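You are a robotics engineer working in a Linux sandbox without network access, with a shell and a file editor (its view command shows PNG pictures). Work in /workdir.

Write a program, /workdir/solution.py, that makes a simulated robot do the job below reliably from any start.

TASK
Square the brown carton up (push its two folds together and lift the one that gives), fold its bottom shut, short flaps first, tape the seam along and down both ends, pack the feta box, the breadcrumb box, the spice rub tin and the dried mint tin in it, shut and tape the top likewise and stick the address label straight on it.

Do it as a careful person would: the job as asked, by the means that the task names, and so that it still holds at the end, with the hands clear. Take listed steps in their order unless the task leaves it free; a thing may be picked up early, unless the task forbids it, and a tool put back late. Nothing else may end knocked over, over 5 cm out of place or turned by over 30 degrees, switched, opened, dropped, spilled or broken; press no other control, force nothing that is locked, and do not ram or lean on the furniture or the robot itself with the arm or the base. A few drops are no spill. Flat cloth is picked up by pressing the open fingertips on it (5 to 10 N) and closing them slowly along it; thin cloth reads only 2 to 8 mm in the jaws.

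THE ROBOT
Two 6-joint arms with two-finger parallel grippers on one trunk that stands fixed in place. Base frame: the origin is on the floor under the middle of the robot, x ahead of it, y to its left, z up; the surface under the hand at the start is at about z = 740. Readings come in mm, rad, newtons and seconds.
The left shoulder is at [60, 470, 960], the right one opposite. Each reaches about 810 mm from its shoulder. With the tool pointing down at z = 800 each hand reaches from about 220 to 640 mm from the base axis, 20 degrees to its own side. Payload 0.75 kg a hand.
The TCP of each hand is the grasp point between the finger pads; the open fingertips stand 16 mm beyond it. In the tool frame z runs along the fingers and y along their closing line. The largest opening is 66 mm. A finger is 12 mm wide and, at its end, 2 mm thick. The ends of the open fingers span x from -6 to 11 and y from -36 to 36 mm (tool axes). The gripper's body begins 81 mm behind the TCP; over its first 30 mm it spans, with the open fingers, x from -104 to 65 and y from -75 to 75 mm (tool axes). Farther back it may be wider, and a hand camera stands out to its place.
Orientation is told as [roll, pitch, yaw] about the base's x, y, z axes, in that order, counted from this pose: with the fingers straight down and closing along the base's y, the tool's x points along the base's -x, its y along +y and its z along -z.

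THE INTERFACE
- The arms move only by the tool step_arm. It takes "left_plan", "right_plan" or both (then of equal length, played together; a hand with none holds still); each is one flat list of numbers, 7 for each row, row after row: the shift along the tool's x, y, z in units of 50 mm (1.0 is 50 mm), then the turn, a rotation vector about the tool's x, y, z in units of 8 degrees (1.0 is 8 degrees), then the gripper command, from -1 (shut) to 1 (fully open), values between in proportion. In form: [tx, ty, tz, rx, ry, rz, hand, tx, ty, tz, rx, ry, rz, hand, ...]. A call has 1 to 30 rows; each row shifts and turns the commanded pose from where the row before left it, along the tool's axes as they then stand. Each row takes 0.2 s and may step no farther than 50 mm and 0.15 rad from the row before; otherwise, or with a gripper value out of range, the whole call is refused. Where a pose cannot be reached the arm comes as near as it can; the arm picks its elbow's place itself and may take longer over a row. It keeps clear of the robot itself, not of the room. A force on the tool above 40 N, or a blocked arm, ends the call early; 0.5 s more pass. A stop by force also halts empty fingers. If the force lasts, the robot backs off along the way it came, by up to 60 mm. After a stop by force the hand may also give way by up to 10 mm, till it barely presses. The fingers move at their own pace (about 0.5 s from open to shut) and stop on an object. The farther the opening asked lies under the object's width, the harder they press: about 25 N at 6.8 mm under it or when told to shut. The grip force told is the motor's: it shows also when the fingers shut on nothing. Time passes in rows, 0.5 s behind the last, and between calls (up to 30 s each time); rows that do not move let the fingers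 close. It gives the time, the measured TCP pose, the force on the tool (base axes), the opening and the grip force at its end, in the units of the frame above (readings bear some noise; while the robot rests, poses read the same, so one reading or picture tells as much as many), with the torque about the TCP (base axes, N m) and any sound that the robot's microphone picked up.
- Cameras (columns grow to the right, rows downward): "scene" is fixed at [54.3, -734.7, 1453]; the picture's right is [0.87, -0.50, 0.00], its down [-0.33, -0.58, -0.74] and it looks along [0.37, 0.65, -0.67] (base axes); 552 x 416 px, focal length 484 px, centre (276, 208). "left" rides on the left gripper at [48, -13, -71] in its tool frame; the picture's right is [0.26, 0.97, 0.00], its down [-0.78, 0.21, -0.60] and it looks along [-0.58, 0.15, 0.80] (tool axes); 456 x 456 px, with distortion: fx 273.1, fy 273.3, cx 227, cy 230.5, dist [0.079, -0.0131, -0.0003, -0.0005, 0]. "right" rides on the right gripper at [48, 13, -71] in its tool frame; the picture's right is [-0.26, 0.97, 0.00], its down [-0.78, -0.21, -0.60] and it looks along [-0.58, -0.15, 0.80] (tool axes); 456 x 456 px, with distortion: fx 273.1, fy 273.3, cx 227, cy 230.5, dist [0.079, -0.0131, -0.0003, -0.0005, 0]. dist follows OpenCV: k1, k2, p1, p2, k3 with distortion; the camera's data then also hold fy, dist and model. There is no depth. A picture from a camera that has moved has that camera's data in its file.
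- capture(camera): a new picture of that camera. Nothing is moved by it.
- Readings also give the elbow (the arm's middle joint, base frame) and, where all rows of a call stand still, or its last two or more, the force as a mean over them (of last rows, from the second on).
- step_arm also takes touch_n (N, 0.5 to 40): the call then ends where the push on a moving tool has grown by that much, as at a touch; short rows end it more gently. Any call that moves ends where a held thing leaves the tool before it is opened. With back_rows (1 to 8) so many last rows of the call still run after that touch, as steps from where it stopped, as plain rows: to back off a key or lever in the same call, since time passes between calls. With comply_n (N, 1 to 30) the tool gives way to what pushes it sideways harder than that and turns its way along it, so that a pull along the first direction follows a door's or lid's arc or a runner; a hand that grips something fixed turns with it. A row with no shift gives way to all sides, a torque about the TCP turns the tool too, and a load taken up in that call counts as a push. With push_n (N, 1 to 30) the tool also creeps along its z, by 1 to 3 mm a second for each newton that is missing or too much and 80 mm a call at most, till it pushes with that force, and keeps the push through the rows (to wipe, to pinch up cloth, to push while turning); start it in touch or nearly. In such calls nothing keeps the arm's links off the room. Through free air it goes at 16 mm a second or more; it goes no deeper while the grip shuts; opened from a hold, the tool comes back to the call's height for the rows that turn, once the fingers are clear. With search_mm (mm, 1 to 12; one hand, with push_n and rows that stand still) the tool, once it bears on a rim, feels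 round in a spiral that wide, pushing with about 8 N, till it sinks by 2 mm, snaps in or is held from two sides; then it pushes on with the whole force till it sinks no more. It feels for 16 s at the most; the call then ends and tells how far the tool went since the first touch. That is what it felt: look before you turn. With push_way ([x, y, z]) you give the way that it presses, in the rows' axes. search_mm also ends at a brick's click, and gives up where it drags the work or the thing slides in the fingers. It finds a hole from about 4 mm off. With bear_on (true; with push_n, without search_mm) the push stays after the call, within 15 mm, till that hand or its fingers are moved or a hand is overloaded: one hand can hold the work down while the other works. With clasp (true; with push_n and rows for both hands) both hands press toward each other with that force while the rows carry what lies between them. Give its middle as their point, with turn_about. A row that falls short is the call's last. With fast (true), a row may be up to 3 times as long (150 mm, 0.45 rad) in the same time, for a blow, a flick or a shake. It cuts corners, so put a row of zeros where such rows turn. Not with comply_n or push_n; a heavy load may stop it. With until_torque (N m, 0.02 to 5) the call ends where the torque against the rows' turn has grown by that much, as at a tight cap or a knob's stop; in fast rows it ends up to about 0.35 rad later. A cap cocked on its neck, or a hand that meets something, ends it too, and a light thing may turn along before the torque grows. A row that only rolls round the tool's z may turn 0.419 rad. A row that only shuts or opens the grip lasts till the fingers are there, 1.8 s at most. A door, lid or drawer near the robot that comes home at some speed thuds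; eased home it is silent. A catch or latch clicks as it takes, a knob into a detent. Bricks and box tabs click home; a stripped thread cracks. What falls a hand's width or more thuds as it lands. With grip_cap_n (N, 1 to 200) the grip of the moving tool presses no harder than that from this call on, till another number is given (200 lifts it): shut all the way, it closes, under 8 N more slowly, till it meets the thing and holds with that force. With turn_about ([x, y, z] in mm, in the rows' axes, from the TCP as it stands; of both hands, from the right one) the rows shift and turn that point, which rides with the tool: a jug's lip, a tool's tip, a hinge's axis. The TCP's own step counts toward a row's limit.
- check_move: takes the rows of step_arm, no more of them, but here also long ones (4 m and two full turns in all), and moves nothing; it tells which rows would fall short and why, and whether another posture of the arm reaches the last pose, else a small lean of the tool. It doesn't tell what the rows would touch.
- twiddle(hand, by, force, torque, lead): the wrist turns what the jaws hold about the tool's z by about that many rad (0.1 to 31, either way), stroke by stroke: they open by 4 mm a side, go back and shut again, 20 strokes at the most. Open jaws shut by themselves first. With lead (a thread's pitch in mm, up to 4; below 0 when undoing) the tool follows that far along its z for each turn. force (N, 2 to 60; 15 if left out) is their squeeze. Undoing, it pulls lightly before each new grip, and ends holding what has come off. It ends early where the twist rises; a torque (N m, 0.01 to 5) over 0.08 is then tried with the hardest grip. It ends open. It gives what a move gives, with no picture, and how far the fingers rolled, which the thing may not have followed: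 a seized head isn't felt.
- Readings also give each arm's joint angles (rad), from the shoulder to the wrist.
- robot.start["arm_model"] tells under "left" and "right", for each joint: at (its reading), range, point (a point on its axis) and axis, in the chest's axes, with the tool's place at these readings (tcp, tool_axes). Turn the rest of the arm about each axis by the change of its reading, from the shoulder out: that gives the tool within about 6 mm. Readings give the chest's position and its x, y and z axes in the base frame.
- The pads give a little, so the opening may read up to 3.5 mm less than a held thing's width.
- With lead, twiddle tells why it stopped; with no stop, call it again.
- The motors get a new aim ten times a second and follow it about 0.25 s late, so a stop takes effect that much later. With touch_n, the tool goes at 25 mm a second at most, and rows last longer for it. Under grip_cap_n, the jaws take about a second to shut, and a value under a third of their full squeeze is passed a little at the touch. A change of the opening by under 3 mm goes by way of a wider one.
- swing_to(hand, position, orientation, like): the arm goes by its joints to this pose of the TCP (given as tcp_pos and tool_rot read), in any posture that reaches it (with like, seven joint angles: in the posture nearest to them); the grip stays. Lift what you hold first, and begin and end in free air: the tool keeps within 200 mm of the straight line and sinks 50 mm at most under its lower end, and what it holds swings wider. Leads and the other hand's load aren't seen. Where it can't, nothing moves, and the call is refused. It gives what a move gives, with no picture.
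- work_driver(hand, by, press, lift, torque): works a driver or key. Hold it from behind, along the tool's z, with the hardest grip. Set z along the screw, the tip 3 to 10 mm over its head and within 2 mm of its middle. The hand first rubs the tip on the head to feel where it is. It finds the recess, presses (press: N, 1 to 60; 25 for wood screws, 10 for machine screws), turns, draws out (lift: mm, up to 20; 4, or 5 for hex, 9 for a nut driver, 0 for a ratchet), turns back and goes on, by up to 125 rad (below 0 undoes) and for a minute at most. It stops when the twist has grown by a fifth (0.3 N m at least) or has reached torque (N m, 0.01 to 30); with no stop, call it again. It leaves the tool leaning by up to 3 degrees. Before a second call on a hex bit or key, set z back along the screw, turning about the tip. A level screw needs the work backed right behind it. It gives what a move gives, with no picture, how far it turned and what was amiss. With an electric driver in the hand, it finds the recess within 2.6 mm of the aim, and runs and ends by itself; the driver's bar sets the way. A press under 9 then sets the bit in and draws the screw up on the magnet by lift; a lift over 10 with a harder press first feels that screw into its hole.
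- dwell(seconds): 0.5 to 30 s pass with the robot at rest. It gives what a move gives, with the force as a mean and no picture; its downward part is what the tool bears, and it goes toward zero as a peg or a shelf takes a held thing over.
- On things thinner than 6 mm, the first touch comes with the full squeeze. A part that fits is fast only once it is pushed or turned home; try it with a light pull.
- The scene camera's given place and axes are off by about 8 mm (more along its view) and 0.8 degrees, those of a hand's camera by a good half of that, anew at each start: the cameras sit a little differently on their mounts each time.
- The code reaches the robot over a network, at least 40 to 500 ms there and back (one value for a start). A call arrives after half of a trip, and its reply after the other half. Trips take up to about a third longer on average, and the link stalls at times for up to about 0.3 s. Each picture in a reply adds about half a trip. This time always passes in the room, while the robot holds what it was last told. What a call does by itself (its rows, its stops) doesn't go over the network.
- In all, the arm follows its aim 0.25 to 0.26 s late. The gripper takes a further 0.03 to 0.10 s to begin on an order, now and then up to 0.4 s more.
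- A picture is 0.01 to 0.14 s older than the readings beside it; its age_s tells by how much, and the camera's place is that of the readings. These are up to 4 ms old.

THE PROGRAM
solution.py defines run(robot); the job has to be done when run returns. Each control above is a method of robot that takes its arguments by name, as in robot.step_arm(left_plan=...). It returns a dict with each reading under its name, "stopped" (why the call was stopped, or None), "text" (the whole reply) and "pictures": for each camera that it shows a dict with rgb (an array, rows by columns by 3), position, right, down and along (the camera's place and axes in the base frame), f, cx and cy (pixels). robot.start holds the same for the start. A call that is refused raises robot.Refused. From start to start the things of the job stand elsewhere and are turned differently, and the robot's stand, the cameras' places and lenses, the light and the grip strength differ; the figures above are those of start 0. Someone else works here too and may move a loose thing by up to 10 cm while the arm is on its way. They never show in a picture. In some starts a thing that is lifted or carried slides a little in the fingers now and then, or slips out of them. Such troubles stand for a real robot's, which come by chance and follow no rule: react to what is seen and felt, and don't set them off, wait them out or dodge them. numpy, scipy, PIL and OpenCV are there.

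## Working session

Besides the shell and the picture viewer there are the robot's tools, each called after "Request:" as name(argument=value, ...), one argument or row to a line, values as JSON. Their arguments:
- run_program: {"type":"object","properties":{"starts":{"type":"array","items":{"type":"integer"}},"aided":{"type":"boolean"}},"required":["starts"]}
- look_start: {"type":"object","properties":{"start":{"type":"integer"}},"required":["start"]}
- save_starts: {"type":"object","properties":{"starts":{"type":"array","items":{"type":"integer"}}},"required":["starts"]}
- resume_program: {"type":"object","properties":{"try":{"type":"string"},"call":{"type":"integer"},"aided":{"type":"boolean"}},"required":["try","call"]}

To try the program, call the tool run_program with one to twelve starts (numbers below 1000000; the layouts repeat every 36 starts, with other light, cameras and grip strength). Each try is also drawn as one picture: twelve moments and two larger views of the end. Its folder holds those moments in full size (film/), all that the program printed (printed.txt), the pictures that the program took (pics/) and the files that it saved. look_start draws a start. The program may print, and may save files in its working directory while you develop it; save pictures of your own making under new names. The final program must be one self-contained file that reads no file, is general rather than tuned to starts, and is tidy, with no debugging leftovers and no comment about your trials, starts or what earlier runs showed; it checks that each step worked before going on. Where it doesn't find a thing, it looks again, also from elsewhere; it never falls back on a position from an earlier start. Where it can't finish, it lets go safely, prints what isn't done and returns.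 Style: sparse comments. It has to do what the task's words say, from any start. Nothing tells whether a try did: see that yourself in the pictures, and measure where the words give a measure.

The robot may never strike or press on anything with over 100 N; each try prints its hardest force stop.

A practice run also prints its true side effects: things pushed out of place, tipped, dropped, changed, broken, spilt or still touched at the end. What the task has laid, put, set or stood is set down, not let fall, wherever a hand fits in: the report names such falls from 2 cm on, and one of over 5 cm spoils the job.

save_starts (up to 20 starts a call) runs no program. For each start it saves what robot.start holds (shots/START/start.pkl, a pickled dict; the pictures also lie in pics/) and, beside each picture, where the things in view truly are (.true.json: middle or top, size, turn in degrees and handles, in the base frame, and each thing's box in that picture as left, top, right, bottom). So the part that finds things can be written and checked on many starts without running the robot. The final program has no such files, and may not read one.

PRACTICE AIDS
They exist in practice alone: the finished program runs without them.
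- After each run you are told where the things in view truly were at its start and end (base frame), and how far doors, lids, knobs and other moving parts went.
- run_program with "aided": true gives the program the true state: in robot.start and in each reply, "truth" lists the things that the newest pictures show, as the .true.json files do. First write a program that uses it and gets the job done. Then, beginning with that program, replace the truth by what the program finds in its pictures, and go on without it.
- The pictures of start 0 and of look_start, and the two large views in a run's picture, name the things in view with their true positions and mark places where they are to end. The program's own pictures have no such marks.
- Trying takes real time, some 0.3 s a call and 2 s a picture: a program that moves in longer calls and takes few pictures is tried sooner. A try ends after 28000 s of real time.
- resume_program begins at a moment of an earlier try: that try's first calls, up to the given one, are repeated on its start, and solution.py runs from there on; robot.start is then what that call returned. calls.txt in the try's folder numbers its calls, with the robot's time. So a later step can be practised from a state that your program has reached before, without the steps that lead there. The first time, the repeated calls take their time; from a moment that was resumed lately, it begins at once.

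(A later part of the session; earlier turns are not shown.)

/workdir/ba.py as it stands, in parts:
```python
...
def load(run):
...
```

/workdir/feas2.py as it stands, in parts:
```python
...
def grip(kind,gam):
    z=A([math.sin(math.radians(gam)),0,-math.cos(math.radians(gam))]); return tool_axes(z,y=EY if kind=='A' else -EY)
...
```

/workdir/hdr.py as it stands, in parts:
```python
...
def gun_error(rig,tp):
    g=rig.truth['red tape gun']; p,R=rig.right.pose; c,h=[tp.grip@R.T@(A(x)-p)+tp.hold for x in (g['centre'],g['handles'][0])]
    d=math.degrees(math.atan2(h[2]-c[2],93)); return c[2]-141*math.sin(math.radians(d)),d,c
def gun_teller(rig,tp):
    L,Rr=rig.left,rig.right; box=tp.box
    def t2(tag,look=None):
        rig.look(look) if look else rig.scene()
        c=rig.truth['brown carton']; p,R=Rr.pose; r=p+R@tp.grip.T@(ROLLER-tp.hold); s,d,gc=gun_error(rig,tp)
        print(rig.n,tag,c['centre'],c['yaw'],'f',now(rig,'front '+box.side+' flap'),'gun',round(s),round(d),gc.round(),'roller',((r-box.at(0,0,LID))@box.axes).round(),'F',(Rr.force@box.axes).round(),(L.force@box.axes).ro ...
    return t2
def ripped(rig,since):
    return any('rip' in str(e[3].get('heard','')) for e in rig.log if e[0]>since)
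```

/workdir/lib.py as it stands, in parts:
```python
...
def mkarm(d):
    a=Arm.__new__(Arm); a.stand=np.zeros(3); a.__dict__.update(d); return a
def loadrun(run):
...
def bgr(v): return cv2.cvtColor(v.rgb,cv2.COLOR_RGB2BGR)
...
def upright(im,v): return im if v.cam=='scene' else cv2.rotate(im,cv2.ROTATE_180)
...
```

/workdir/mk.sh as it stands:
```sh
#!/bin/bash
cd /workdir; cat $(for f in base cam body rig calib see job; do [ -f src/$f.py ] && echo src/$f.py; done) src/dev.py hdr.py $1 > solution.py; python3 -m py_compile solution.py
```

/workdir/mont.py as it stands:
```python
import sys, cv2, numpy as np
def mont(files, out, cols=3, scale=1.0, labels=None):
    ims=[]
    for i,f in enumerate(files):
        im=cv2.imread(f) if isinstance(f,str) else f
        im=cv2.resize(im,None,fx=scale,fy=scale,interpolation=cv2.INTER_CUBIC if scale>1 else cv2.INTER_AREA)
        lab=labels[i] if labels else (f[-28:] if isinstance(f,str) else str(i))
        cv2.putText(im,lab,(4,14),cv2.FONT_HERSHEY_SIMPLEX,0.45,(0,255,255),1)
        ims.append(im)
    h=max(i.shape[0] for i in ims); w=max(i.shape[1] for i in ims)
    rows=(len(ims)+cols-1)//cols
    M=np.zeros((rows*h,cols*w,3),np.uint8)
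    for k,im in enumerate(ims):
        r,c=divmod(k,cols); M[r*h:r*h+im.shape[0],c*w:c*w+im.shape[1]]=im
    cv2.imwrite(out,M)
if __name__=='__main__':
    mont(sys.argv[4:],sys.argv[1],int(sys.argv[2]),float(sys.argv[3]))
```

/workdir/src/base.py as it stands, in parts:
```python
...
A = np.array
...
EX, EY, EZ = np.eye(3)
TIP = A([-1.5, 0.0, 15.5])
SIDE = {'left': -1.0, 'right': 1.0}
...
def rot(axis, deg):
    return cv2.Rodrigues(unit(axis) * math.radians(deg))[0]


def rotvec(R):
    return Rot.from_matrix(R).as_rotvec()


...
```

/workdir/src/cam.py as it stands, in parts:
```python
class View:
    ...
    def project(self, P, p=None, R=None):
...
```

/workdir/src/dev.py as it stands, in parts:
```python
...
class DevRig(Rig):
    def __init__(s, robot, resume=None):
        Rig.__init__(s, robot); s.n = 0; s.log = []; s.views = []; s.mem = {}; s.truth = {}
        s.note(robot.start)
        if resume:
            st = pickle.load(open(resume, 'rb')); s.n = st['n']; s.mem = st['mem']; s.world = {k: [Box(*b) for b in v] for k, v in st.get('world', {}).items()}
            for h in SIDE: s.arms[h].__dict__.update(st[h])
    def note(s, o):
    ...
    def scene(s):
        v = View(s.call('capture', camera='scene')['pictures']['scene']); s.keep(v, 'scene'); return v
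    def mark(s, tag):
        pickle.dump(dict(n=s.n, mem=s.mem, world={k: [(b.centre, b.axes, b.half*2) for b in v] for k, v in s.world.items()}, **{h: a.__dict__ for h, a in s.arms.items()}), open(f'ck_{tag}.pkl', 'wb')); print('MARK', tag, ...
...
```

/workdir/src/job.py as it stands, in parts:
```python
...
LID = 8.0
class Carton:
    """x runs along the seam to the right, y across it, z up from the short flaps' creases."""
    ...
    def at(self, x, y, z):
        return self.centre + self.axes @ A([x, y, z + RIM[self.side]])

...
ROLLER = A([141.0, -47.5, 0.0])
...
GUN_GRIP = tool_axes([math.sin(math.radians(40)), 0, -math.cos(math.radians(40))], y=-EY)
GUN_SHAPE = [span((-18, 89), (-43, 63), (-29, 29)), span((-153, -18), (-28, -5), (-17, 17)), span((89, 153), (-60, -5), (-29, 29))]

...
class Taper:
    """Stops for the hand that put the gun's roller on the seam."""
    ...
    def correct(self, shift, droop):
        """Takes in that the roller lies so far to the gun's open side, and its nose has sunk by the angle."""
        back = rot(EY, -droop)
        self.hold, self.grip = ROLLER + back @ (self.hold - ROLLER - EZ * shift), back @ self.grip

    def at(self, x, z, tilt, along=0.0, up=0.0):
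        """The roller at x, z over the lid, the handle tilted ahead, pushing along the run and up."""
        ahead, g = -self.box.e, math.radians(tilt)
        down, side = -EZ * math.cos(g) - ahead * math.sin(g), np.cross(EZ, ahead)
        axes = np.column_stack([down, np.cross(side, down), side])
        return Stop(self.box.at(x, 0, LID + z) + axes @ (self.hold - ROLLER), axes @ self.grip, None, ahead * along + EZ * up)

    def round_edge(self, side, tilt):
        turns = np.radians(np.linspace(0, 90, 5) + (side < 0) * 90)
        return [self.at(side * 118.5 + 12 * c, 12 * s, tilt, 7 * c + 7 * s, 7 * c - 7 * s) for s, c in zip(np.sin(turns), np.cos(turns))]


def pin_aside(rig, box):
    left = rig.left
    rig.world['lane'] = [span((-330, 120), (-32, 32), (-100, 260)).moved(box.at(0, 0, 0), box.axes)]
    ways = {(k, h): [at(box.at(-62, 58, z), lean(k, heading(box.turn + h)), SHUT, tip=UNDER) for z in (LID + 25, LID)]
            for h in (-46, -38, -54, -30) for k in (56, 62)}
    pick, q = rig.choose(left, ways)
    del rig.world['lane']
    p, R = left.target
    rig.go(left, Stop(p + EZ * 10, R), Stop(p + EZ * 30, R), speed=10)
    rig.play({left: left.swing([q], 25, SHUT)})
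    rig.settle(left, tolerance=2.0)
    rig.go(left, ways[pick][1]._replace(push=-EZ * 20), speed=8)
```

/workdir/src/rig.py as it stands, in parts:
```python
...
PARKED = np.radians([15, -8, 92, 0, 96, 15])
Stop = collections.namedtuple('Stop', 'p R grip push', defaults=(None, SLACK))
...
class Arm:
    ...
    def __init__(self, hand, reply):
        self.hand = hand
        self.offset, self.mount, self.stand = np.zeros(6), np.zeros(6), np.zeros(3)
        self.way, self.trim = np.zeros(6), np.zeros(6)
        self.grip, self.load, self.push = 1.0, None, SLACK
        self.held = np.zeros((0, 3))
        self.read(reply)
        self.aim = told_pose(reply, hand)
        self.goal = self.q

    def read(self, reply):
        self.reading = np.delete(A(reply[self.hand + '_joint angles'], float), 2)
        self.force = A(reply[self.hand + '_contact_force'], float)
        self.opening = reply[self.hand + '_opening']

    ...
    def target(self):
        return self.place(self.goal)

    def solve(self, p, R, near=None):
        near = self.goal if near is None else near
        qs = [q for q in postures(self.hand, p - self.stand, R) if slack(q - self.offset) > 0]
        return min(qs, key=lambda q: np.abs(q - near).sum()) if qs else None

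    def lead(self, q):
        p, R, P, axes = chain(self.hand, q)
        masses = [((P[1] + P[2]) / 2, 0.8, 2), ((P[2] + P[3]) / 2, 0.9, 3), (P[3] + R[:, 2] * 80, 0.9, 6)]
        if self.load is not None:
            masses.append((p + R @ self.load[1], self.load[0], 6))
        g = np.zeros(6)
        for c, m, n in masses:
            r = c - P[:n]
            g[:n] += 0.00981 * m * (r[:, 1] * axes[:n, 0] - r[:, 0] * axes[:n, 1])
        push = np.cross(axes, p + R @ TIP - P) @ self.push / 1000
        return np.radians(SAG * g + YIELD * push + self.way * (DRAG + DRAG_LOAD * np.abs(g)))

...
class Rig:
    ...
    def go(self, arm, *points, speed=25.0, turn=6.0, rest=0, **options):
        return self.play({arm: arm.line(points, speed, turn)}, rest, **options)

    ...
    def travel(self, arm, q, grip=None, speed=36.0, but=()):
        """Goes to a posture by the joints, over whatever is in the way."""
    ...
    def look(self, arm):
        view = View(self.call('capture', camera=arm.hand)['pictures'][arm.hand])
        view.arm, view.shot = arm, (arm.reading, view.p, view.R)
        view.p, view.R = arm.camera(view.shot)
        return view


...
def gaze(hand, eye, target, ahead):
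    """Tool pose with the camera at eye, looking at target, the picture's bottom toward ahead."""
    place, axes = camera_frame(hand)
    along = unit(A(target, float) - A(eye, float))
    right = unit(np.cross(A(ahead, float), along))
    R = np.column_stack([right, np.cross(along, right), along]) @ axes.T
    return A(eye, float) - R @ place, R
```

View /workdir/v/a.png

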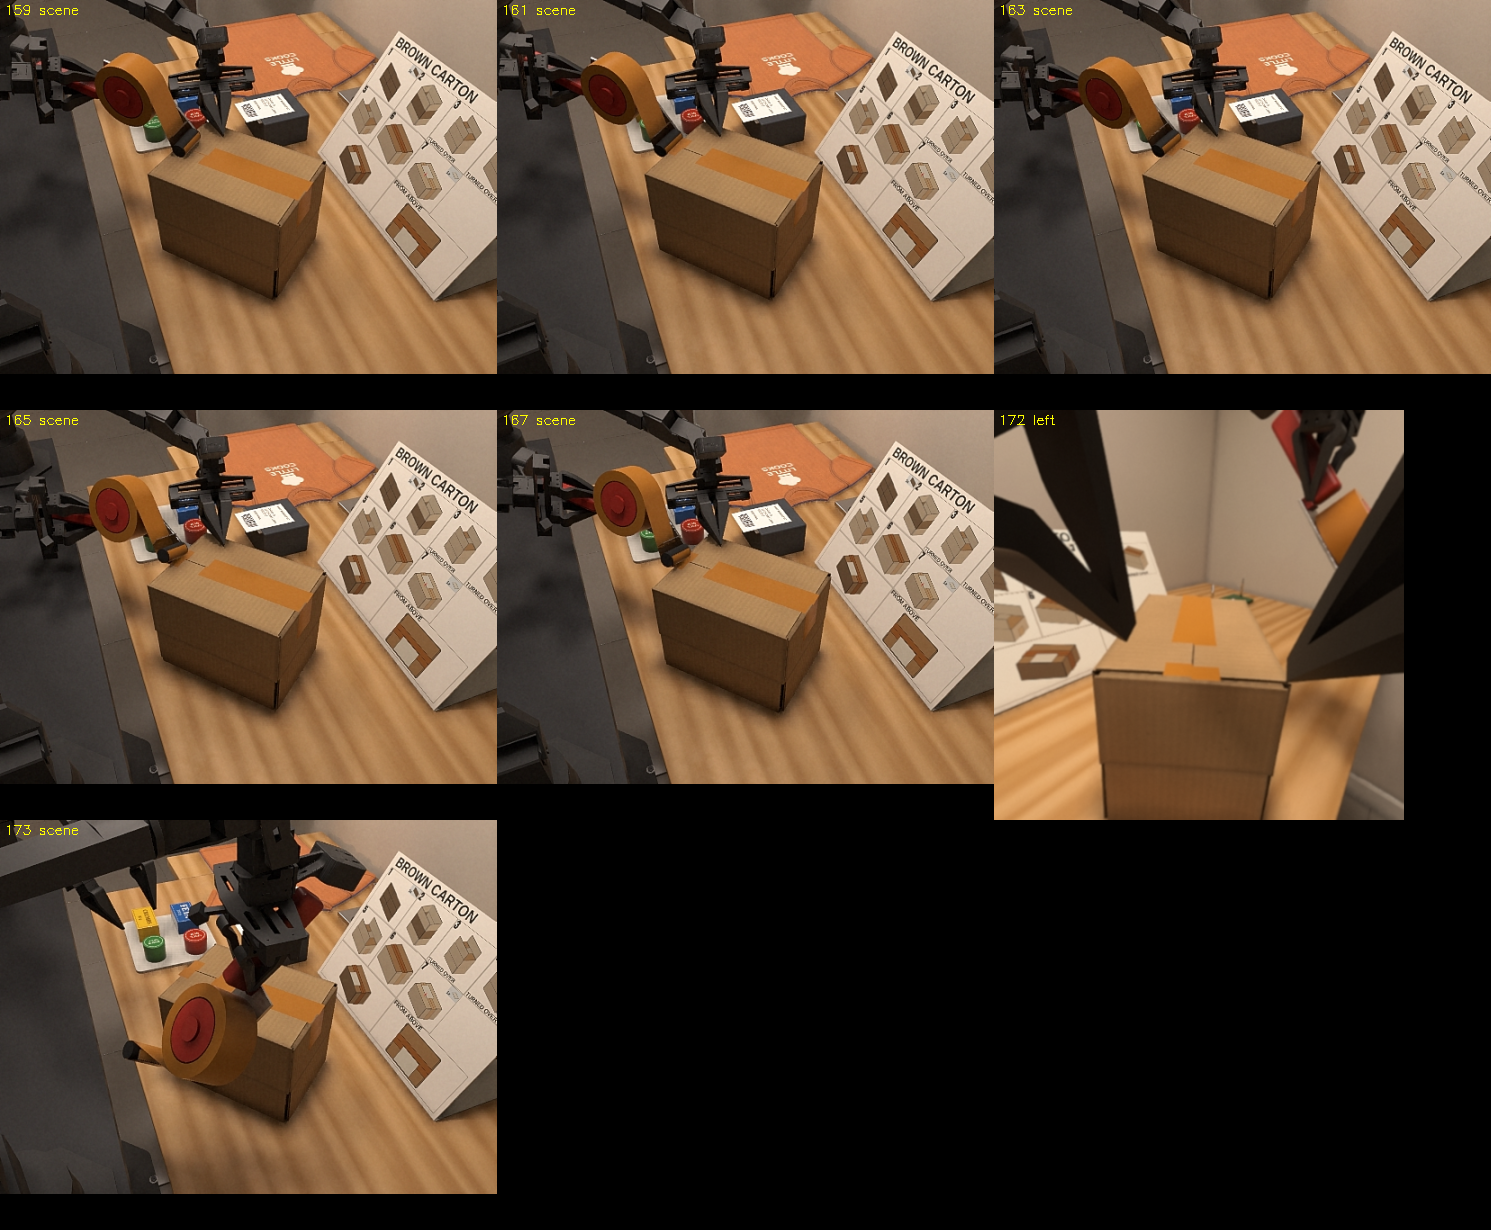

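```bash
cd /workdir && python3 -c "
from lib import *
ims=[];names=[]
for run,ns in (('045',(149,151,157,160,162)),('047',(159,161,163,165))):
    log,V,arms=loadrun(run)
    for v in V:
        if v.n in ns and v.cam=='scene':
            box=Carton((412,-231),-50.4,'bottom')
            x={149:104,151:37,157:37}.get(v.n,-105)
            u=v.project(box.at(x,0,LID+20)).astype(int)
            im=bgr(v)[max(u[1]-50,0):u[1]+40,u[0]-50:u[0]+70]
            ims.append(cv2.resize(im,None,fx=4,fy=4,interpolation=cv2.INTER_CUBIC)); names.append(f'{run} {v.n}')
mont(ims,'v/a.png',3,1,names)
log,V,arms=loadrun('047')
v=[v for v in V if v.n==172][0]
for e in log:
    if e[0] in (158,160,164,169): print(e[3]['text'][-700:])
"
```

```text
 [-0.19, -0.09, 0.01]
left_opening: 0.0
left_gripper_force: 22.1
left_joint angles: [0.836, 0.955, 0.0, 0.799, 1.122, 0.867, -1.368]
left_elbow: [246.9, 262.8, 1085.0]
right_tcp_pos: [219.8, 8.2, 1010.2]
right_tool_rot: [-1.51, -0.075, 1.564]
right_contact_force: [1.8, -9.0, -1.1]
right_torque: [-0.05, 0.12, 0.12]
right_opening: 22.5
right_gripper_force: 29.7
right_joint angles: [1.653, 0.609, 0.0, 1.484, -1.475, 1.613, 0.6]
right_elbow: [42.0, -249.9, 1172.0]
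right joints allow a turn about the tool's z of: [2.443, -3.665]
chest position: [-0.4, 0.2, 960.1]
chest axes: [[1.0, 0.0, 0.0003], [0.0, 1.0, -0.0001], [-0.0003, 0.0001, 1.0]]
heard: rip, rip, rip
stops so far: 2, the hardest at 44 N
 [-0.18, -0.1, 0.04]
left_opening: 0.0
left_gripper_force: 22.4
left_joint angles: [0.836, 0.955, 0.0, 0.799, 1.122, 0.867, -1.368]
left_elbow: [246.9, 262.8, 1085.0]
right_tcp_pos: [204.2, 29.2, 1007.1]
right_tool_rot: [-1.518, -0.075, 1.529]
right_contact_force: [-2.8, -0.8, 4.7]
right_torque: [-0.37, -0.13, 0.01]
right_opening: 21.8
right_gripper_force: 29.8
right_joint angles: [1.679, 0.709, 0.0, 1.316, -1.459, 1.681, 0.538]
right_elbow: [33.8, -230.9, 1149.1]
right joints allow a turn about the tool's z of: [2.443, -3.491]
chest position: [-0.5, 0.4, 960.1]
chest axes: [[1.0, 0.0, 0.0005], [0.0, 1.0, -0.0003], [-0.0005, 0.0003, 1.0]]
heard: snap, rip
stops so far: 2, the hardest at 44 N
ngles: [0.834, 0.956, 0.0, 0.799, 1.127, 0.867, -1.368]
left_elbow: [247.9, 263.0, 1084.1]
right_tcp_pos: [205.6, 34.1, 948.5]
right_tool_rot: [-1.571, 0.054, 1.564]
right_contact_force: [-0.5, 1.4, -0.9]
right_torque: [-0.42, -0.34, 0.12]
right_opening: 27.1
right_gripper_force: 29.8
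right_joint angles: [1.677, 0.829, 0.0, 1.344, -1.504, 1.665, 0.552]
right_elbow: [31.9, -210.0, 1118.9]
right joints allow a turn about the tool's z of: [2.443, -3.491]
chest position: [-0.1, 0.1, 959.9]
chest axes: [[1.0, 0.0, 0.0001], [0.0, 1.0, -0.0001], [-0.0001, 0.0001, 1.0]]
stops so far: 3, the hardest at 44 N
stopped in row 6 (right hand): the arm was blocked; the commanded pose is now the measured one
, 0.8, -4.8]
left_torque: [-0.12, 0.01, 0.16]
left_opening: 65.7
left_gripper_force: 0.1
left_joint angles: [0.824, 0.824, 0.0, 0.663, 1.038, 0.944, -1.192]
left_elbow: [237.0, 278.9, 1120.0]
right_tcp_pos: [220.1, 3.8, 1150.9]
right_tool_rot: [-1.18, -0.445, 1.407]
right_contact_force: [-0.6, 1.9, -7.2]
right_torque: [0.28, 0.07, 0.05]
right_opening: 22.3
right_gripper_force: 30.1
right_joint angles: [1.628, 0.403, 0.0, 1.145, -1.22, 1.623, 0.471]
right_elbow: [50.1, -298.1, 1213.0]
left joints allow a turn about the tool's z of: [1.745, -4.189]
chest position: [-0.0, 0.0, 959.9]
chest axes: [[1.0, 0.0, 0.0], [0.0, 1.0, 0.0], [0.0, 0.0, 1.0]]
heard: snap
stops so far: 4, the hardest at 44 N
```

View /workdir/v/a.png

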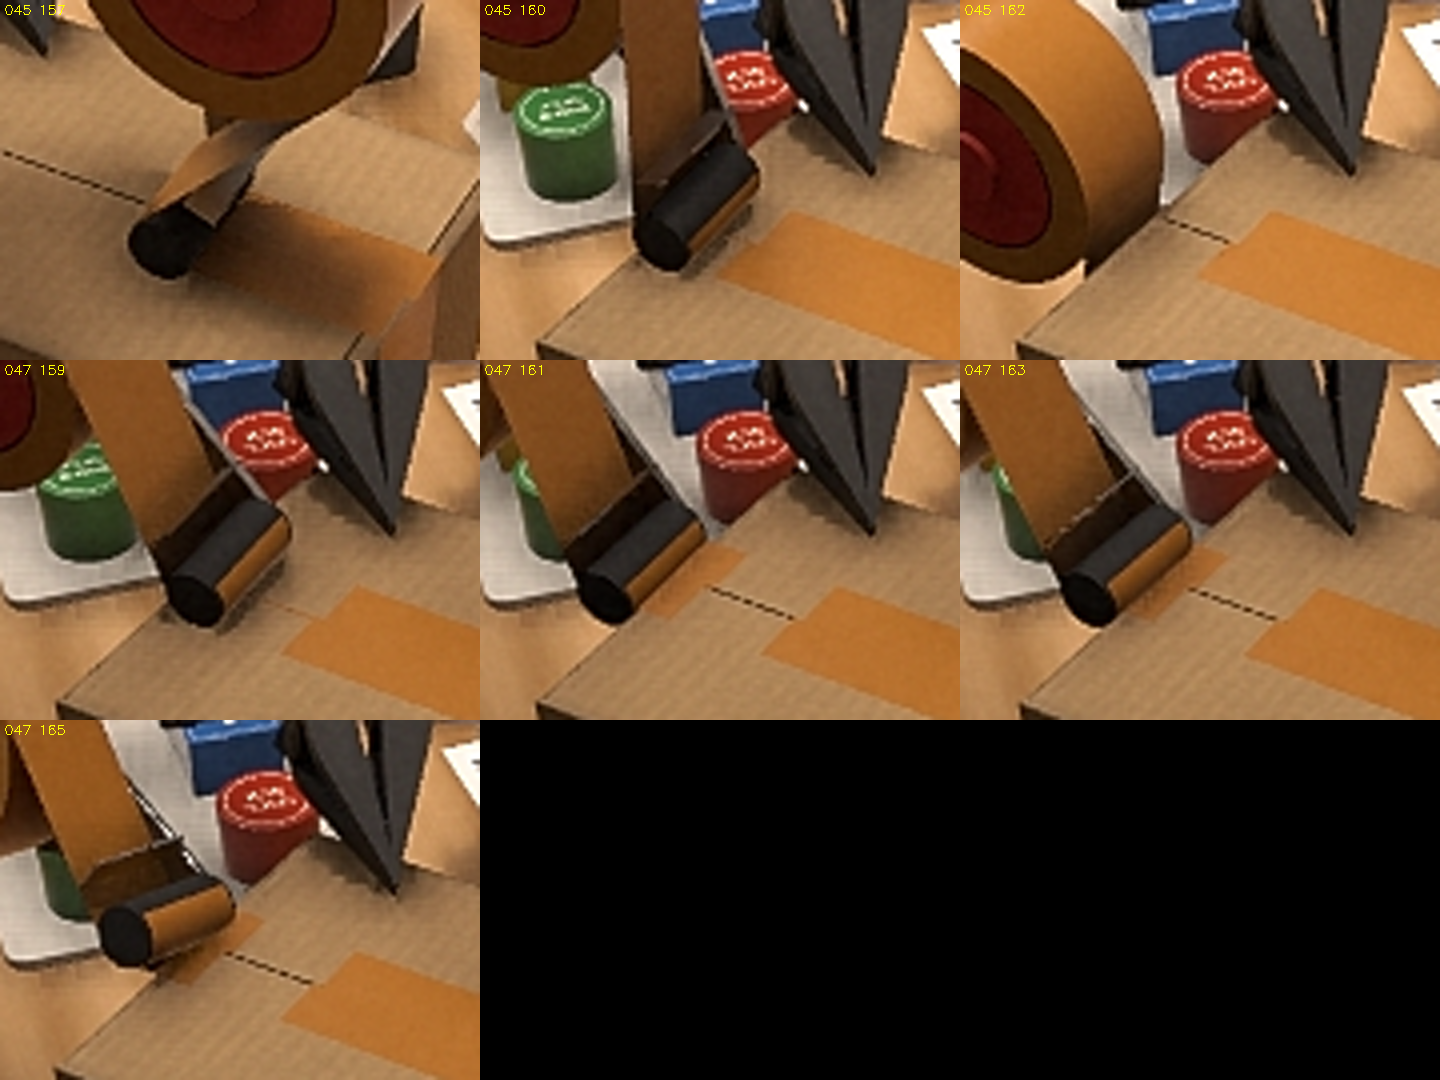

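```bash
cd /workdir && python3 -c "
from lib import *
box=Carton((412,-231),-50.4,'bottom'); tp=Taper(box); tp.correct(-23.6,8.3)
import json
print([t for t in json.load(open(glob.glob('shots/25/pics/*scene.true.json')[0])) if 'gun' in t['name']] if isinstance(json.load(open(glob.glob('shots/25/pics/*scene.true.json')[0])),list) else '')
for run in ('044','045','047'):
    log,V,arms=loadrun(run)
    for v in V:
        g=v.truth.get('red tape gun')
        if not g: continue
        a=v.arms['right']; p,R=a.pose
        c,h=[(A(x)-box.at(0,0,LID))@box.axes for x in (g['centre'],g['handles'][0])]
        G=box.axes.T@R@tp.grip.T; r=(p+R@tp.grip.T@(ROLLER-tp.hold)-box.at(0,0,LID))@box.axes
        ce=r-G@ROLLER
        d=c-h; ang=math.degrees(math.atan2(d[0],-d[2]))-math.degrees(math.atan2(16.5,93)); te=math.degrees(math.atan2(G[0,0],-G[2,0]))
        g_=math.radians(ang); X=A([math.sin(g_),0,-math.cos(g_)]); Y=A([math.cos(g_),0,math.sin(g_)])
        print(run,v.n,'c',c.round(),'est',ce.round(),'len',round(np.linalg.norm(d)),'tilt',round(ang,1),'est',round(te,1),'roller',(c+141*X-47.5*Y).round(),'est',r.round(),'tgt e',((p-a.target[0])@box.axes).round(),np.degrees(rotvec(R@a.target[1].T)@box.axes).round(1),a.opening,g['yaw'],g.get('tilt'))
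"
```

```text
044 138 c [187.   3.  90.] est [185.   3.  93.] len 95 tilt 4.9 est 5.3 roller [151.   3. -54.] est [151.  23. -51.] tgt e [ 0. -0. -1.] [ 0.1 -0.2 -0.1] 21.8 12.0 98
044 145 c [158.   1.  98.] est [156.   2. 101.] len 95 tilt 9.0 est 6.5 roller [133.   1. -48.] est [125.  -1. -44.] tgt e [-11.   1.   1.] [-0.5 -1.5  2.7] 22.3 -50.0 90
044 147 c [157.   4. 122.] est [153.   3. 123.] len 95 tilt 9.6 est 6.4 roller [134.   4. -25.] est [122.   1. -22.] tgt e [-13.   3.   3.] [-0.2 -1.4  3.3] 22.5 -45.0 90
045 149 c [143.   1. 154.] est [141.  -0. 157.] len 95 tilt 4.5 est 4.2 roller [107.   1.  10.] est [104.  -1.  13.] tgt e [-12.  -0.   1.] [-0.1  0.8  1.1] 21.8 -39.0 91
045 151 c [ 34.  -4. 160.] est [ 33.  -3. 162.] len 95 tilt 20.4 est 20.3 roller [39. -4. 11.] est [37. -4. 13.] tgt e [-9. -3.  1.] [-0.5 -0.3  1.9] 21.8 -50.0 89
045 152 c [ 34.  -4. 160.] est [ 33.  -3. 162.] len 95 tilt 20.4 est 20.3 roller [39. -4. 11.] est [37. -4. 13.] tgt e [-9. -3.  1.] [-0.5 -0.3  1.9] 21.8 -50.0 89
045 157 c [ 35.  -5. 160.] est [ 32.  -4. 162.] len 95 tilt 20.8 est 20.4 roller [40. -5. 11.] est [37. -5. 13.] tgt e [-9. -5.  1.] [-0.5 -0.4  1.9] 21.8 -49.0 90
045 160 c [-196.   -8.  126.] est [-198.   -4.  122.] len 95 tilt 59.6 est 53.4 roller [-98.  -8.  14.] est [-113.   -4.   -0.] tgt e [-14.  -5. -14.] [-1.6 -0.4  2.4] 22.9 -48.0 90
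045 162 c [-207.   -8.   38.] est [-209.   -5.   39.] len 95 tilt 50.3 est 52.4 roller [-128.   -8.  -88.] est [-126.   -9.  -84.] tgt e [  6.  -3. -11.] [-0.5  0.6 -1.6] 22.3 -51.0 90
047 159 c [-232.   -7.   80.] est [-233.   -4.   75.] len 96 tilt 82.9 est 78.6 roller [-98.  -7.  15.] est [-104.   -0.    0.] tgt e [-13.  -5. -14.] [-1.6 -0.7  2.5] 22.5 -47.0 90
047 161 c [-259.   -5.   74.] est [-260.   -2.   72.] len 95 tilt 80.5 est 79.2 roller [-127.   -5.    4.] est [-131.   -2.   -1.] tgt e [-1. -2. -5.] [-1.6 -1.2  0.7] 21.8 -49.0 89
047 163 c [-262.   -4.   60.] est [-260.    1.   52.] len 95 tilt 88.4 est 80.8 roller [-123.   -4.    8.] est [-129.    2.  -17.] tgt e [-1.  0.  4.] [-1.5 -2.8  1.3] 23.5 -50.0 87
047 165 c [-267.    5.   34.] est [-261.    4.   21.] len 95 tilt 99.6 est 86.3 roller [-120.    5.   10.] est [-124.    5.  -35.] tgt e [0. 0. 0.] [0. 0. 0.] 27.1 -50.0 71
047 167 c [-245.    5.   64.] est [-242.    4.   51.] len 95 tilt 87.2 est 74.4 roller [-106.    5.    9.] est [-119.    6.  -33.] tgt e [0. 0. 0.] [0. 0. 0.] 27.1 -51.0 74
047 172 c [  89. -178.  138.] est [  86. -179.  140.] len 95 tilt -33.0 est -30.8 roller [ -28. -178.   45.] est [ -14. -217.   36.] tgt e [ 4. -4. -4.] [ 1.7  1.5 -0.6] 22.1 174.0 49
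047 173 c [  88. -179.  138.] est [  86. -179.  140.] len 96 tilt -33.9 est -30.8 roller [ -30. -179.   47.] est [ -14. -217.   36.] tgt e [ 4. -4. -4.] [ 1.7  1.5 -0.6] 22.1 174.0 49
```

```bash
cd /workdir && python3 - <<'EOF'
import re
s=open('src/rig.py').read()
s=s.replace("        self.held = np.zeros((0, 3))\n","        self.held, self.tip = np.zeros((0, 3)), TIP\n")
s=s.replace("push = np.cross(axes, p + R @ TIP - P) @ self.push / 1000","push = np.cross(axes, p + R @ self.tip - P) @ self.push / 1000")
open('src/rig.py','w').write(s)
s=open('src/job.py').read()
old=s[s.index("    def at(self, x, z, tilt, along=0.0, up=0.0):"):s.index("def pin_aside")]
new='''    def at(self, x, z, tilt, along=0.0, up=0.0):
        """The roller at x, z over the lid, the handle tilted ahead, pushing along the run and up."""
        ahead, g = -self.box.e, math.radians(tilt)
        down, side = -EZ * math.cos(g) - ahead * math.sin(g), np.cross(EZ, ahead)
        axes, push = np.column_stack([down, np.cross(side, down), side]), ahead * along + EZ * up
        twist = GUN_PLAY * np.cross(ROLLER - self.hold, push @ axes)[2]
        return Stop(self.box.at(x, 0, LID + z) + axes @ (self.hold - ROLLER), axes @ rot(EZ, twist) @ self.grip, None, push)

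    def on_edge(self, side, turn, tilt, press, pull):
        """The roller on an edge of the lid, the turn counted from the right wall (0) over the lid (90) to the left wall."""
        s, c = math.sin(math.radians(turn)), math.cos(math.radians(turn))
        return self.at(side * 118.5 + 12 * c, 12 * s, tilt, press * c + pull * s, pull * c - press * s)


'''
s=s.replace(old,new).replace("GUN_SHAPE = [","GUN_PLAY = 0.002\nGUN_SHAPE = [")
open('src/job.py','w').write(s)
s=open('hdr.py').read()
s=s[:s.index("def gun_teller")]+'''def gun_teller(rig,tp):
    L,Rr=rig.left,rig.right; box=tp.box
    def t2(tag,look=None):
        if rig.checks: return
        rig.look(look) if look else rig.scene()
        c0=rig.truth['brown carton']; p,R=Rr.pose; r=p+R@tp.grip.T@(ROLLER-tp.hold); s,dr,gc=gun_error(rig,tp); g=rig.truth['red tape gun']
        c,h=[(A(x)-box.at(0,0,LID))@box.axes for x in (g['centre'],g['handles'][0])]; G=box.axes.T@R@tp.grip.T
        d=c-h; a=math.atan2(d[0],-d[2])-math.atan2(16.5,93); te=math.atan2(G[0,0],-G[2,0])
        X=A([math.sin(a),0,-math.cos(a)]); Y=A([math.cos(a),0,math.sin(a)]); tr=c+141*X-47.5*Y; tr[1]=c[1]+d[1]*141/93
        print(rig.n,tag,c0['centre'][:2],c0['yaw'],'roller',tr.round(),'tilt',round(math.degrees(a)),'tw',round(math.degrees(a-te),1),g['tilt'],'op',Rr.opening,'e',((p-Rr.target[0])@box.axes).round(),'F',(Rr.force@box.axes).round(),(L.force@box.axes).round())
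    return t2
def heard(rig,word,since):
    return any(word in str(e[3].get('heard','')) for e in rig.log if e[0]>since)
'''
open('hdr.py','w').write(s)
s=open('src/dev.py').read()
s=s.replace("for h in SIDE: s.arms[h].__dict__.update(st[h])","for h in SIDE: s.arms[h].__dict__.update(st[h])")
open('src/dev.py','w').write(s)
s=open('lib.py').read()
s=s.replace("a.stand=np.zeros(3);","a.stand=np.zeros(3); a.tip=TIP;")
s+='''
def zoom(run,point,ns=None,out='v/a.png',cols=4,k=3,w=60,h=45,cam='scene'):
    log,V,arms=loadrun(run); ims=[]; names=[]
    for v in V:
        if v.cam==cam and (ns is None or v.n in ns):
            u=v.project(point).astype(int); im=np.pad(bgr(v),((200,200),(200,200),(0,0)))[u[1]+200-h:u[1]+200+h,u[0]+200-w:u[0]+200+w]
            ims.append(cv2.resize(im,None,fx=k,fy=k,interpolation=cv2.INTER_CUBIC)); names.append(str(v.n))
    mont(ims,out,cols,1,names)
'''
open('lib.py','w').write(s)
EOF
cat > exp22.py <<'EOF'
RESUME='/workdir/runs/045_start25/ck_aside.pkl'
def experiment(rig):
    L,Rr=rig.left,rig.right; box=Carton(*rig.mem['box']); tp=Taper(box); tp.correct(-23.6,8.3); t2=gun_teller(rig,tp)
    Rr.tip=tp.grip.T@(ROLLER-tp.hold)
    rig.go(Rr,tp.at(20,12,22,5,-14),tp.at(-60,12,28,5,-14),speed=10); t2('-60')
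    rig.go(Rr,tp.at(-105,12,30,5,-14),speed=10); t2('-105')
    rig.mark('far')
    for turn,tilt,press in ((90,34,12),(112,48,10),(135,62,8),(158,73,7),(180,80,7)):
        rig.go(Rr,tp.on_edge(-1,turn,tilt,press,5),speed=8,turn=4); t2(f'edge{turn}')
    rig.go(Rr,tp.at(-130.5,-18,80,-10,-5),speed=8); t2('18')
    rig.go(Rr,tp.at(-130.5,-58,80,-12,-5),speed=8); t2('down')
    rig.mark('down')
    n=rig.n
    for g in (70,60,50):
        rig.go(Rr,tp.at(-130.5,-58,g,-10,-5),speed=8,turn=3); t2(f'g{g}')
        if heard(rig,'snap',n): break
    rig.go(Rr,tp.at(-150,-62,g)); t2('off')
    rig.go(Rr,tp.at(-165,-70,g)); t2('off2')
    rig.go(Rr,tp.at(-165,60,53),speed=12)
    rig.go(L,Stop(L.target[0]+EZ*60,L.target[1],1.))
    rig.travel(Rr,PARKED,speed=24)
    rig.mark('cut')
    p,R=gaze('left',box.at(-270,0,70),box.at(-90,0,-20),box.e); rig.travel(L,L.solve(p,R),1.); rig.look(L)
EOF
./mk.sh exp22.py && python3 dry.py
```

```text
dry ok 176 calls 41 s
```

Request:
resume_program(
  try="045_start25",
  call=157,
  aided=true,
)

```text
start 25: the program ran to its end; ended at 368 s after 33 calls; force stops 0; side effects: kit gun is still touched; picture: runs/048_start25/film.png
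truly, at the start (base frame, mm): brown carton middle [460.0, -163.0, 742.0], turned -90.0 degrees; feta box middle [443.0, 239.0, 766.0], turned -92.0 degrees; brown carton inside top [415.0, -163.0, 823.0], turned -90.0 degrees; breadcrumb box middle [347.0, 243.0, 768.0], turned -92.0 degrees; spice rub tin middle [439.0, 129.0, 767.0], turned 178.0 degrees; dried mint tin middle [343.0, 133.0, 769.0], turned 178.0 degrees; address label middle [581.0, 60.0, 815.0], turned -90.0 degrees; goods board middle [393.0, 193.0, 744.0], turned 178.0 degrees; brown carton left bottom flap middle [372.0, -128.0, 748.0], turned to 0.0 degrees (shut 90.0, open 0.0); brown carton front bottom flap middle [368.0, -163.0, 742.0], turned to 0.0 degrees (shut 90.0, open 0.0); brown carton left wall middle [459.0, -128.0, 748.0], turned to 2.0 degrees (shut 90.0, open 0.0); label feeder middle [607.0, 60.0, 777.0], turned -90.0 degrees; brown carton back bottom flap middle [369.0, -323.0, 751.0], turned to 0.0 degrees (shut 90.0, open 0.0); brown carton right bottom flap middle [373.0, -358.0, 745.0], turned to -0.0 degrees (shut 90.0, open 0.0); brown carton back wall middle [460.0, -323.0, 751.0], turned to 178.0 degrees (shut 90.0, open 0.0); brown carton left top flap middle [547.0, -127.0, 748.0], turned to 0.0 degrees (shut 90.0, open 0.0)
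truly, at the end (base frame, mm): brown carton middle [347.0, -282.0, 871.0], turned -50.0 degrees; feta box middle [443.0, 239.0, 766.0], turned -92.0 degrees; brown carton inside top [410.0, -230.0, 916.0], turned -50.0 degrees; breadcrumb box middle [347.0, 243.0, 768.0], turned -92.0 degrees; spice rub tin middle [439.0, 129.0, 767.0], turned 178.0 degrees; dried mint tin middle [343.0, 133.0, 769.0], turned 178.0 degrees; address label middle [581.0, 60.0, 815.0], turned -90.0 degrees; red tape gun middle [330.0, -410.0, 1067.0], turned 174.0 degrees; brown carton left wall middle [337.0, -141.0, 871.0], turned to 88.7 degrees (shut 90.0, open 0.0); brown carton left bottom flap middle [362.0, -173.0, 918.0], turned to 90.5 degrees (shut 90.0, open 0.0); brown carton left top flap middle [337.0, -141.0, 784.0], turned to 0.0 degrees (shut 90.0, open 0.0); brown carton front bottom flap middle [379.0, -256.0, 922.0], turned to 90.2 degrees (shut 90.0, open 0.0); brown carton back bottom flap middle [444.0, -206.0, 922.0], turned to 90.3 degrees (shut 90.0, open 0.0); brown carton back wall middle [475.0, -180.0, 871.0], turned to 91.3 degrees (shut 90.0, open 0.0); brown carton right bottom flap middle [461.0, -289.0, 918.0], turned to 90.8 degrees (shut 90.0, open 0.0); brown carton front top flap middle [348.0, -282.0, 780.0], turned to 0.6 degrees (shut 90.0, open 0.0)
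truly, parts that move: brown carton left bottom flap turns from 90 (shut) to 0 (open) degrees: 0 at the start, 0 to 90.8 on the way, 90.5 at the end; brown carton front bottom flap turns from 90 (shut) to 0 (open) degrees: 0 at the start, 0 to 90.3 on the way, 90.2 at the end; brown carton left wall turns from 90 (shut) to 0 (open) degrees: 2 at the start, 2 to 88.7 on the way, 88.7 at the end; brown carton back bottom flap turns from 90 (shut) to 0 (open) degrees: 0 at the start, 0 to 90.4 on the way, 90.3 at the end; brown carton right bottom flap turns from 90 (shut) to 0 (open) degrees: -0 at the start, -0 to 91 on the way, 90.8 at the end; brown carton back wall turns from 90 (shut) to 0 (open) degrees: 178 at the start, 91.3 to 178 on the way, 91.3 at the end; brown carton left top flap turns from 90 (shut) to 0 (open) degrees: 0 at the start, 0 to 0 on the way, 0 at the end; brown carton back top flap turns from 90 (shut) to 0 (open) degrees: 0.2 at the start, 0.2 to 0.2 on the way, 0.2 at the end
158 SOUND rip, rip
159 -60 [347.0, -282.0] -50.0 roller [-47.  -1.  13.] tilt 33 tw 6.8 89 op 23.1 e [-4.  0. -5.] F [ 5. -5.  5.] [ 2. -0. 25.]
160 SOUND rip
161 -105 [347.0, -282.0] -50.0 roller [-94.   1.  12.] tilt 35 tw 6.4 89 op 23.1 e [-5.  0. -6.] F [ 7. -4.  6.] [ 1.  0. 25.]
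MARK far 161
162 SOUND rip
163 edge90 [347.0, -282.0] -50.0 roller [-143.   -3.   -9.] tilt 29 tw -0.5 89 op 22.1 e [-12.  -1. -13.] F [ 3. -4. -6.] [ 1. -1. 25.]
165 edge112 [347.0, -282.0] -50.0 roller [-134.   -4.  -12.] tilt 44 tw -0.4 89 op 21.8 e [ -4.  -3. -16.] F [ 7. -6. -6.] [ 1. -0. 25.]
167 edge135 [347.0, -282.0] -50.0 roller [-129.   -4.  -12.] tilt 59 tw -0.2 89 op 21.8 e [  0.  -1. -14.] F [ 9. -5. -5.] [ 1. -1. 25.]
169 edge158 [347.0, -282.0] -50.0 roller [-130.   -5.  -14.] tilt 70 tw -0.5 90 op 21.8 e [  2.  -1. -11.] F [ 5. -6. -4.] [ 0. -0. 24.]
170 SOUND rip
171 edge180 [347.0, -282.0] -50.0 roller [-130.   -5.  -14.] tilt 77 tw -0.8 91 op 22.1 e [ 1. -1. -7.] F [ 3. -5. -2.] [ 1. -0. 24.]
172 SOUND rip
173 18 [347.0, -282.0] -50.0 roller [-130.   -9.  -35.] tilt 76 tw -2.0 91 op 22.3 e [ 2. -1. -7.] F [-9.  0.  0.] [ 0. -0. 24.]
174 SOUND rip
175 down [347.0, -282.0] -50.0 roller [-130.  -12.  -77.] tilt 76 tw -3.1 91 op 22.5 e [ 4. -3. -9.] F [-7. -2. -0.] [-0.  1. 26.]
MARK down 175
177 g70 [347.0, -282.0] -50.0 roller [-130.  -12.  -78.] tilt 65 tw -4.3 90 op 22.7 e [ 8. -0. -7.] F [-14.   5.  -7.] [-1. -1. 23.]
179 g60 [347.0, -282.0] -50.0 roller [-129.  -14.  -74.] tilt 56 tw -4.4 90 op 22.7 e [ 9. -1. -8.] F [-13.   6.  -6.] [ 0. -0. 25.]
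181 g50 [347.0, -282.0] -50.0 roller [-128.  -11.  -72.] tilt 46 tw -4.7 90 op 22.7 e [10. -1. -9.] F [-11.   7.  -5.] [ 0. -1. 25.]
183 off [347.0, -282.0] -50.0 roller [-162.   -9.  -74.] tilt 45 tw -4.9 90 op 22.9 e [-0. -1. -3.] F [ 9. -5. -5.] [ 1. -1. 25.]
185 off2 [347.0, -282.0] -50.0 roller [-174.   -8.  -80.] tilt 45 tw -4.4 90 op 22.9 e [-0. -2. -3.] F [ 8. -6. -4.] [ 1.  0. 24.]
186 SOUND snap
MARK cut 188
```

```bash
cd /workdir && python3 -c "
from lib import *
box=Carton((412,-231),-50.4,'bottom')
zoom('048',box.at(-110,0,LID+10),ns=(161,163,167,171,173,175,181,185),out='v/b.png',cols=4,k=3,w=55,h=45)
log,V,arms=loadrun('048')
a=cv2.imread('v/b.png'); b=upright(bgr(V[-1]),V[-1])[150:]
b=cv2.resize(b,None,fx=1.3,fy=1.3)
cv2.imwrite('v/a.png',np.vstack([a,np.pad(b,((0,0),(0,a.shape[1]-b.shape[1]),(0,0)))]))"
```

```text
(no output)
```

View /workdir/v/a.png

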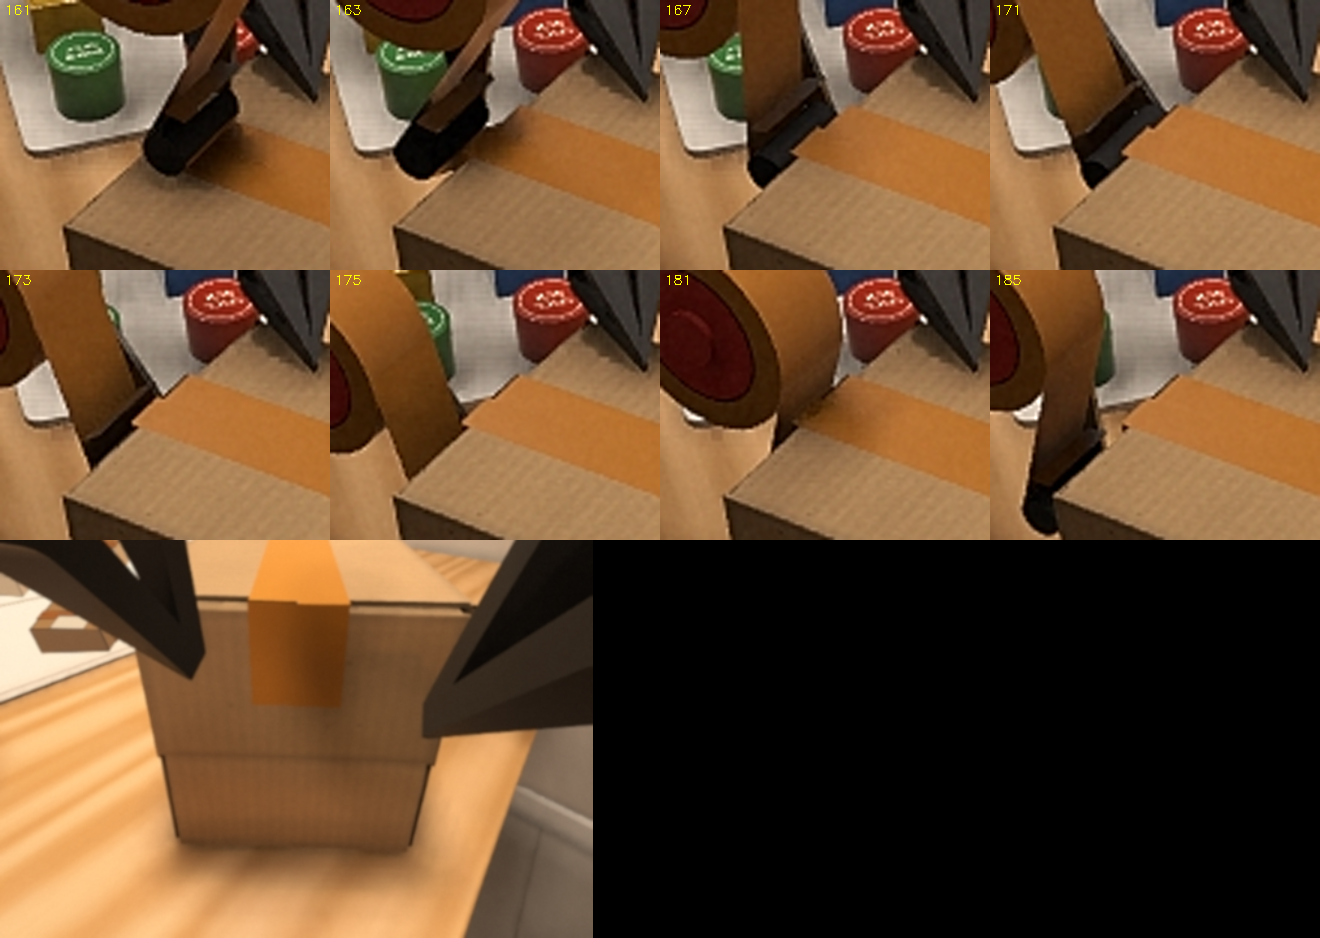

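```bash
cd /workdir
python3 -c "
from lib import *
ims=[];names=[]
for run in ('040','041','042','043','044','045'):
    log,V,arms=loadrun(run)
    for v in V:
        if v.cam=='left' and 'red tape gun' in v.truth: ims.append(upright(bgr(v),v)); names.append(f'{run} {v.n}')
print(names)
mont(ims[-6:],'v/a.png',3,1,names[-6:])"
```

```text
['041 146', '041 148', '041 154', '041 157', '041 160', '043 144', '043 146', '045 149', '045 151']
```

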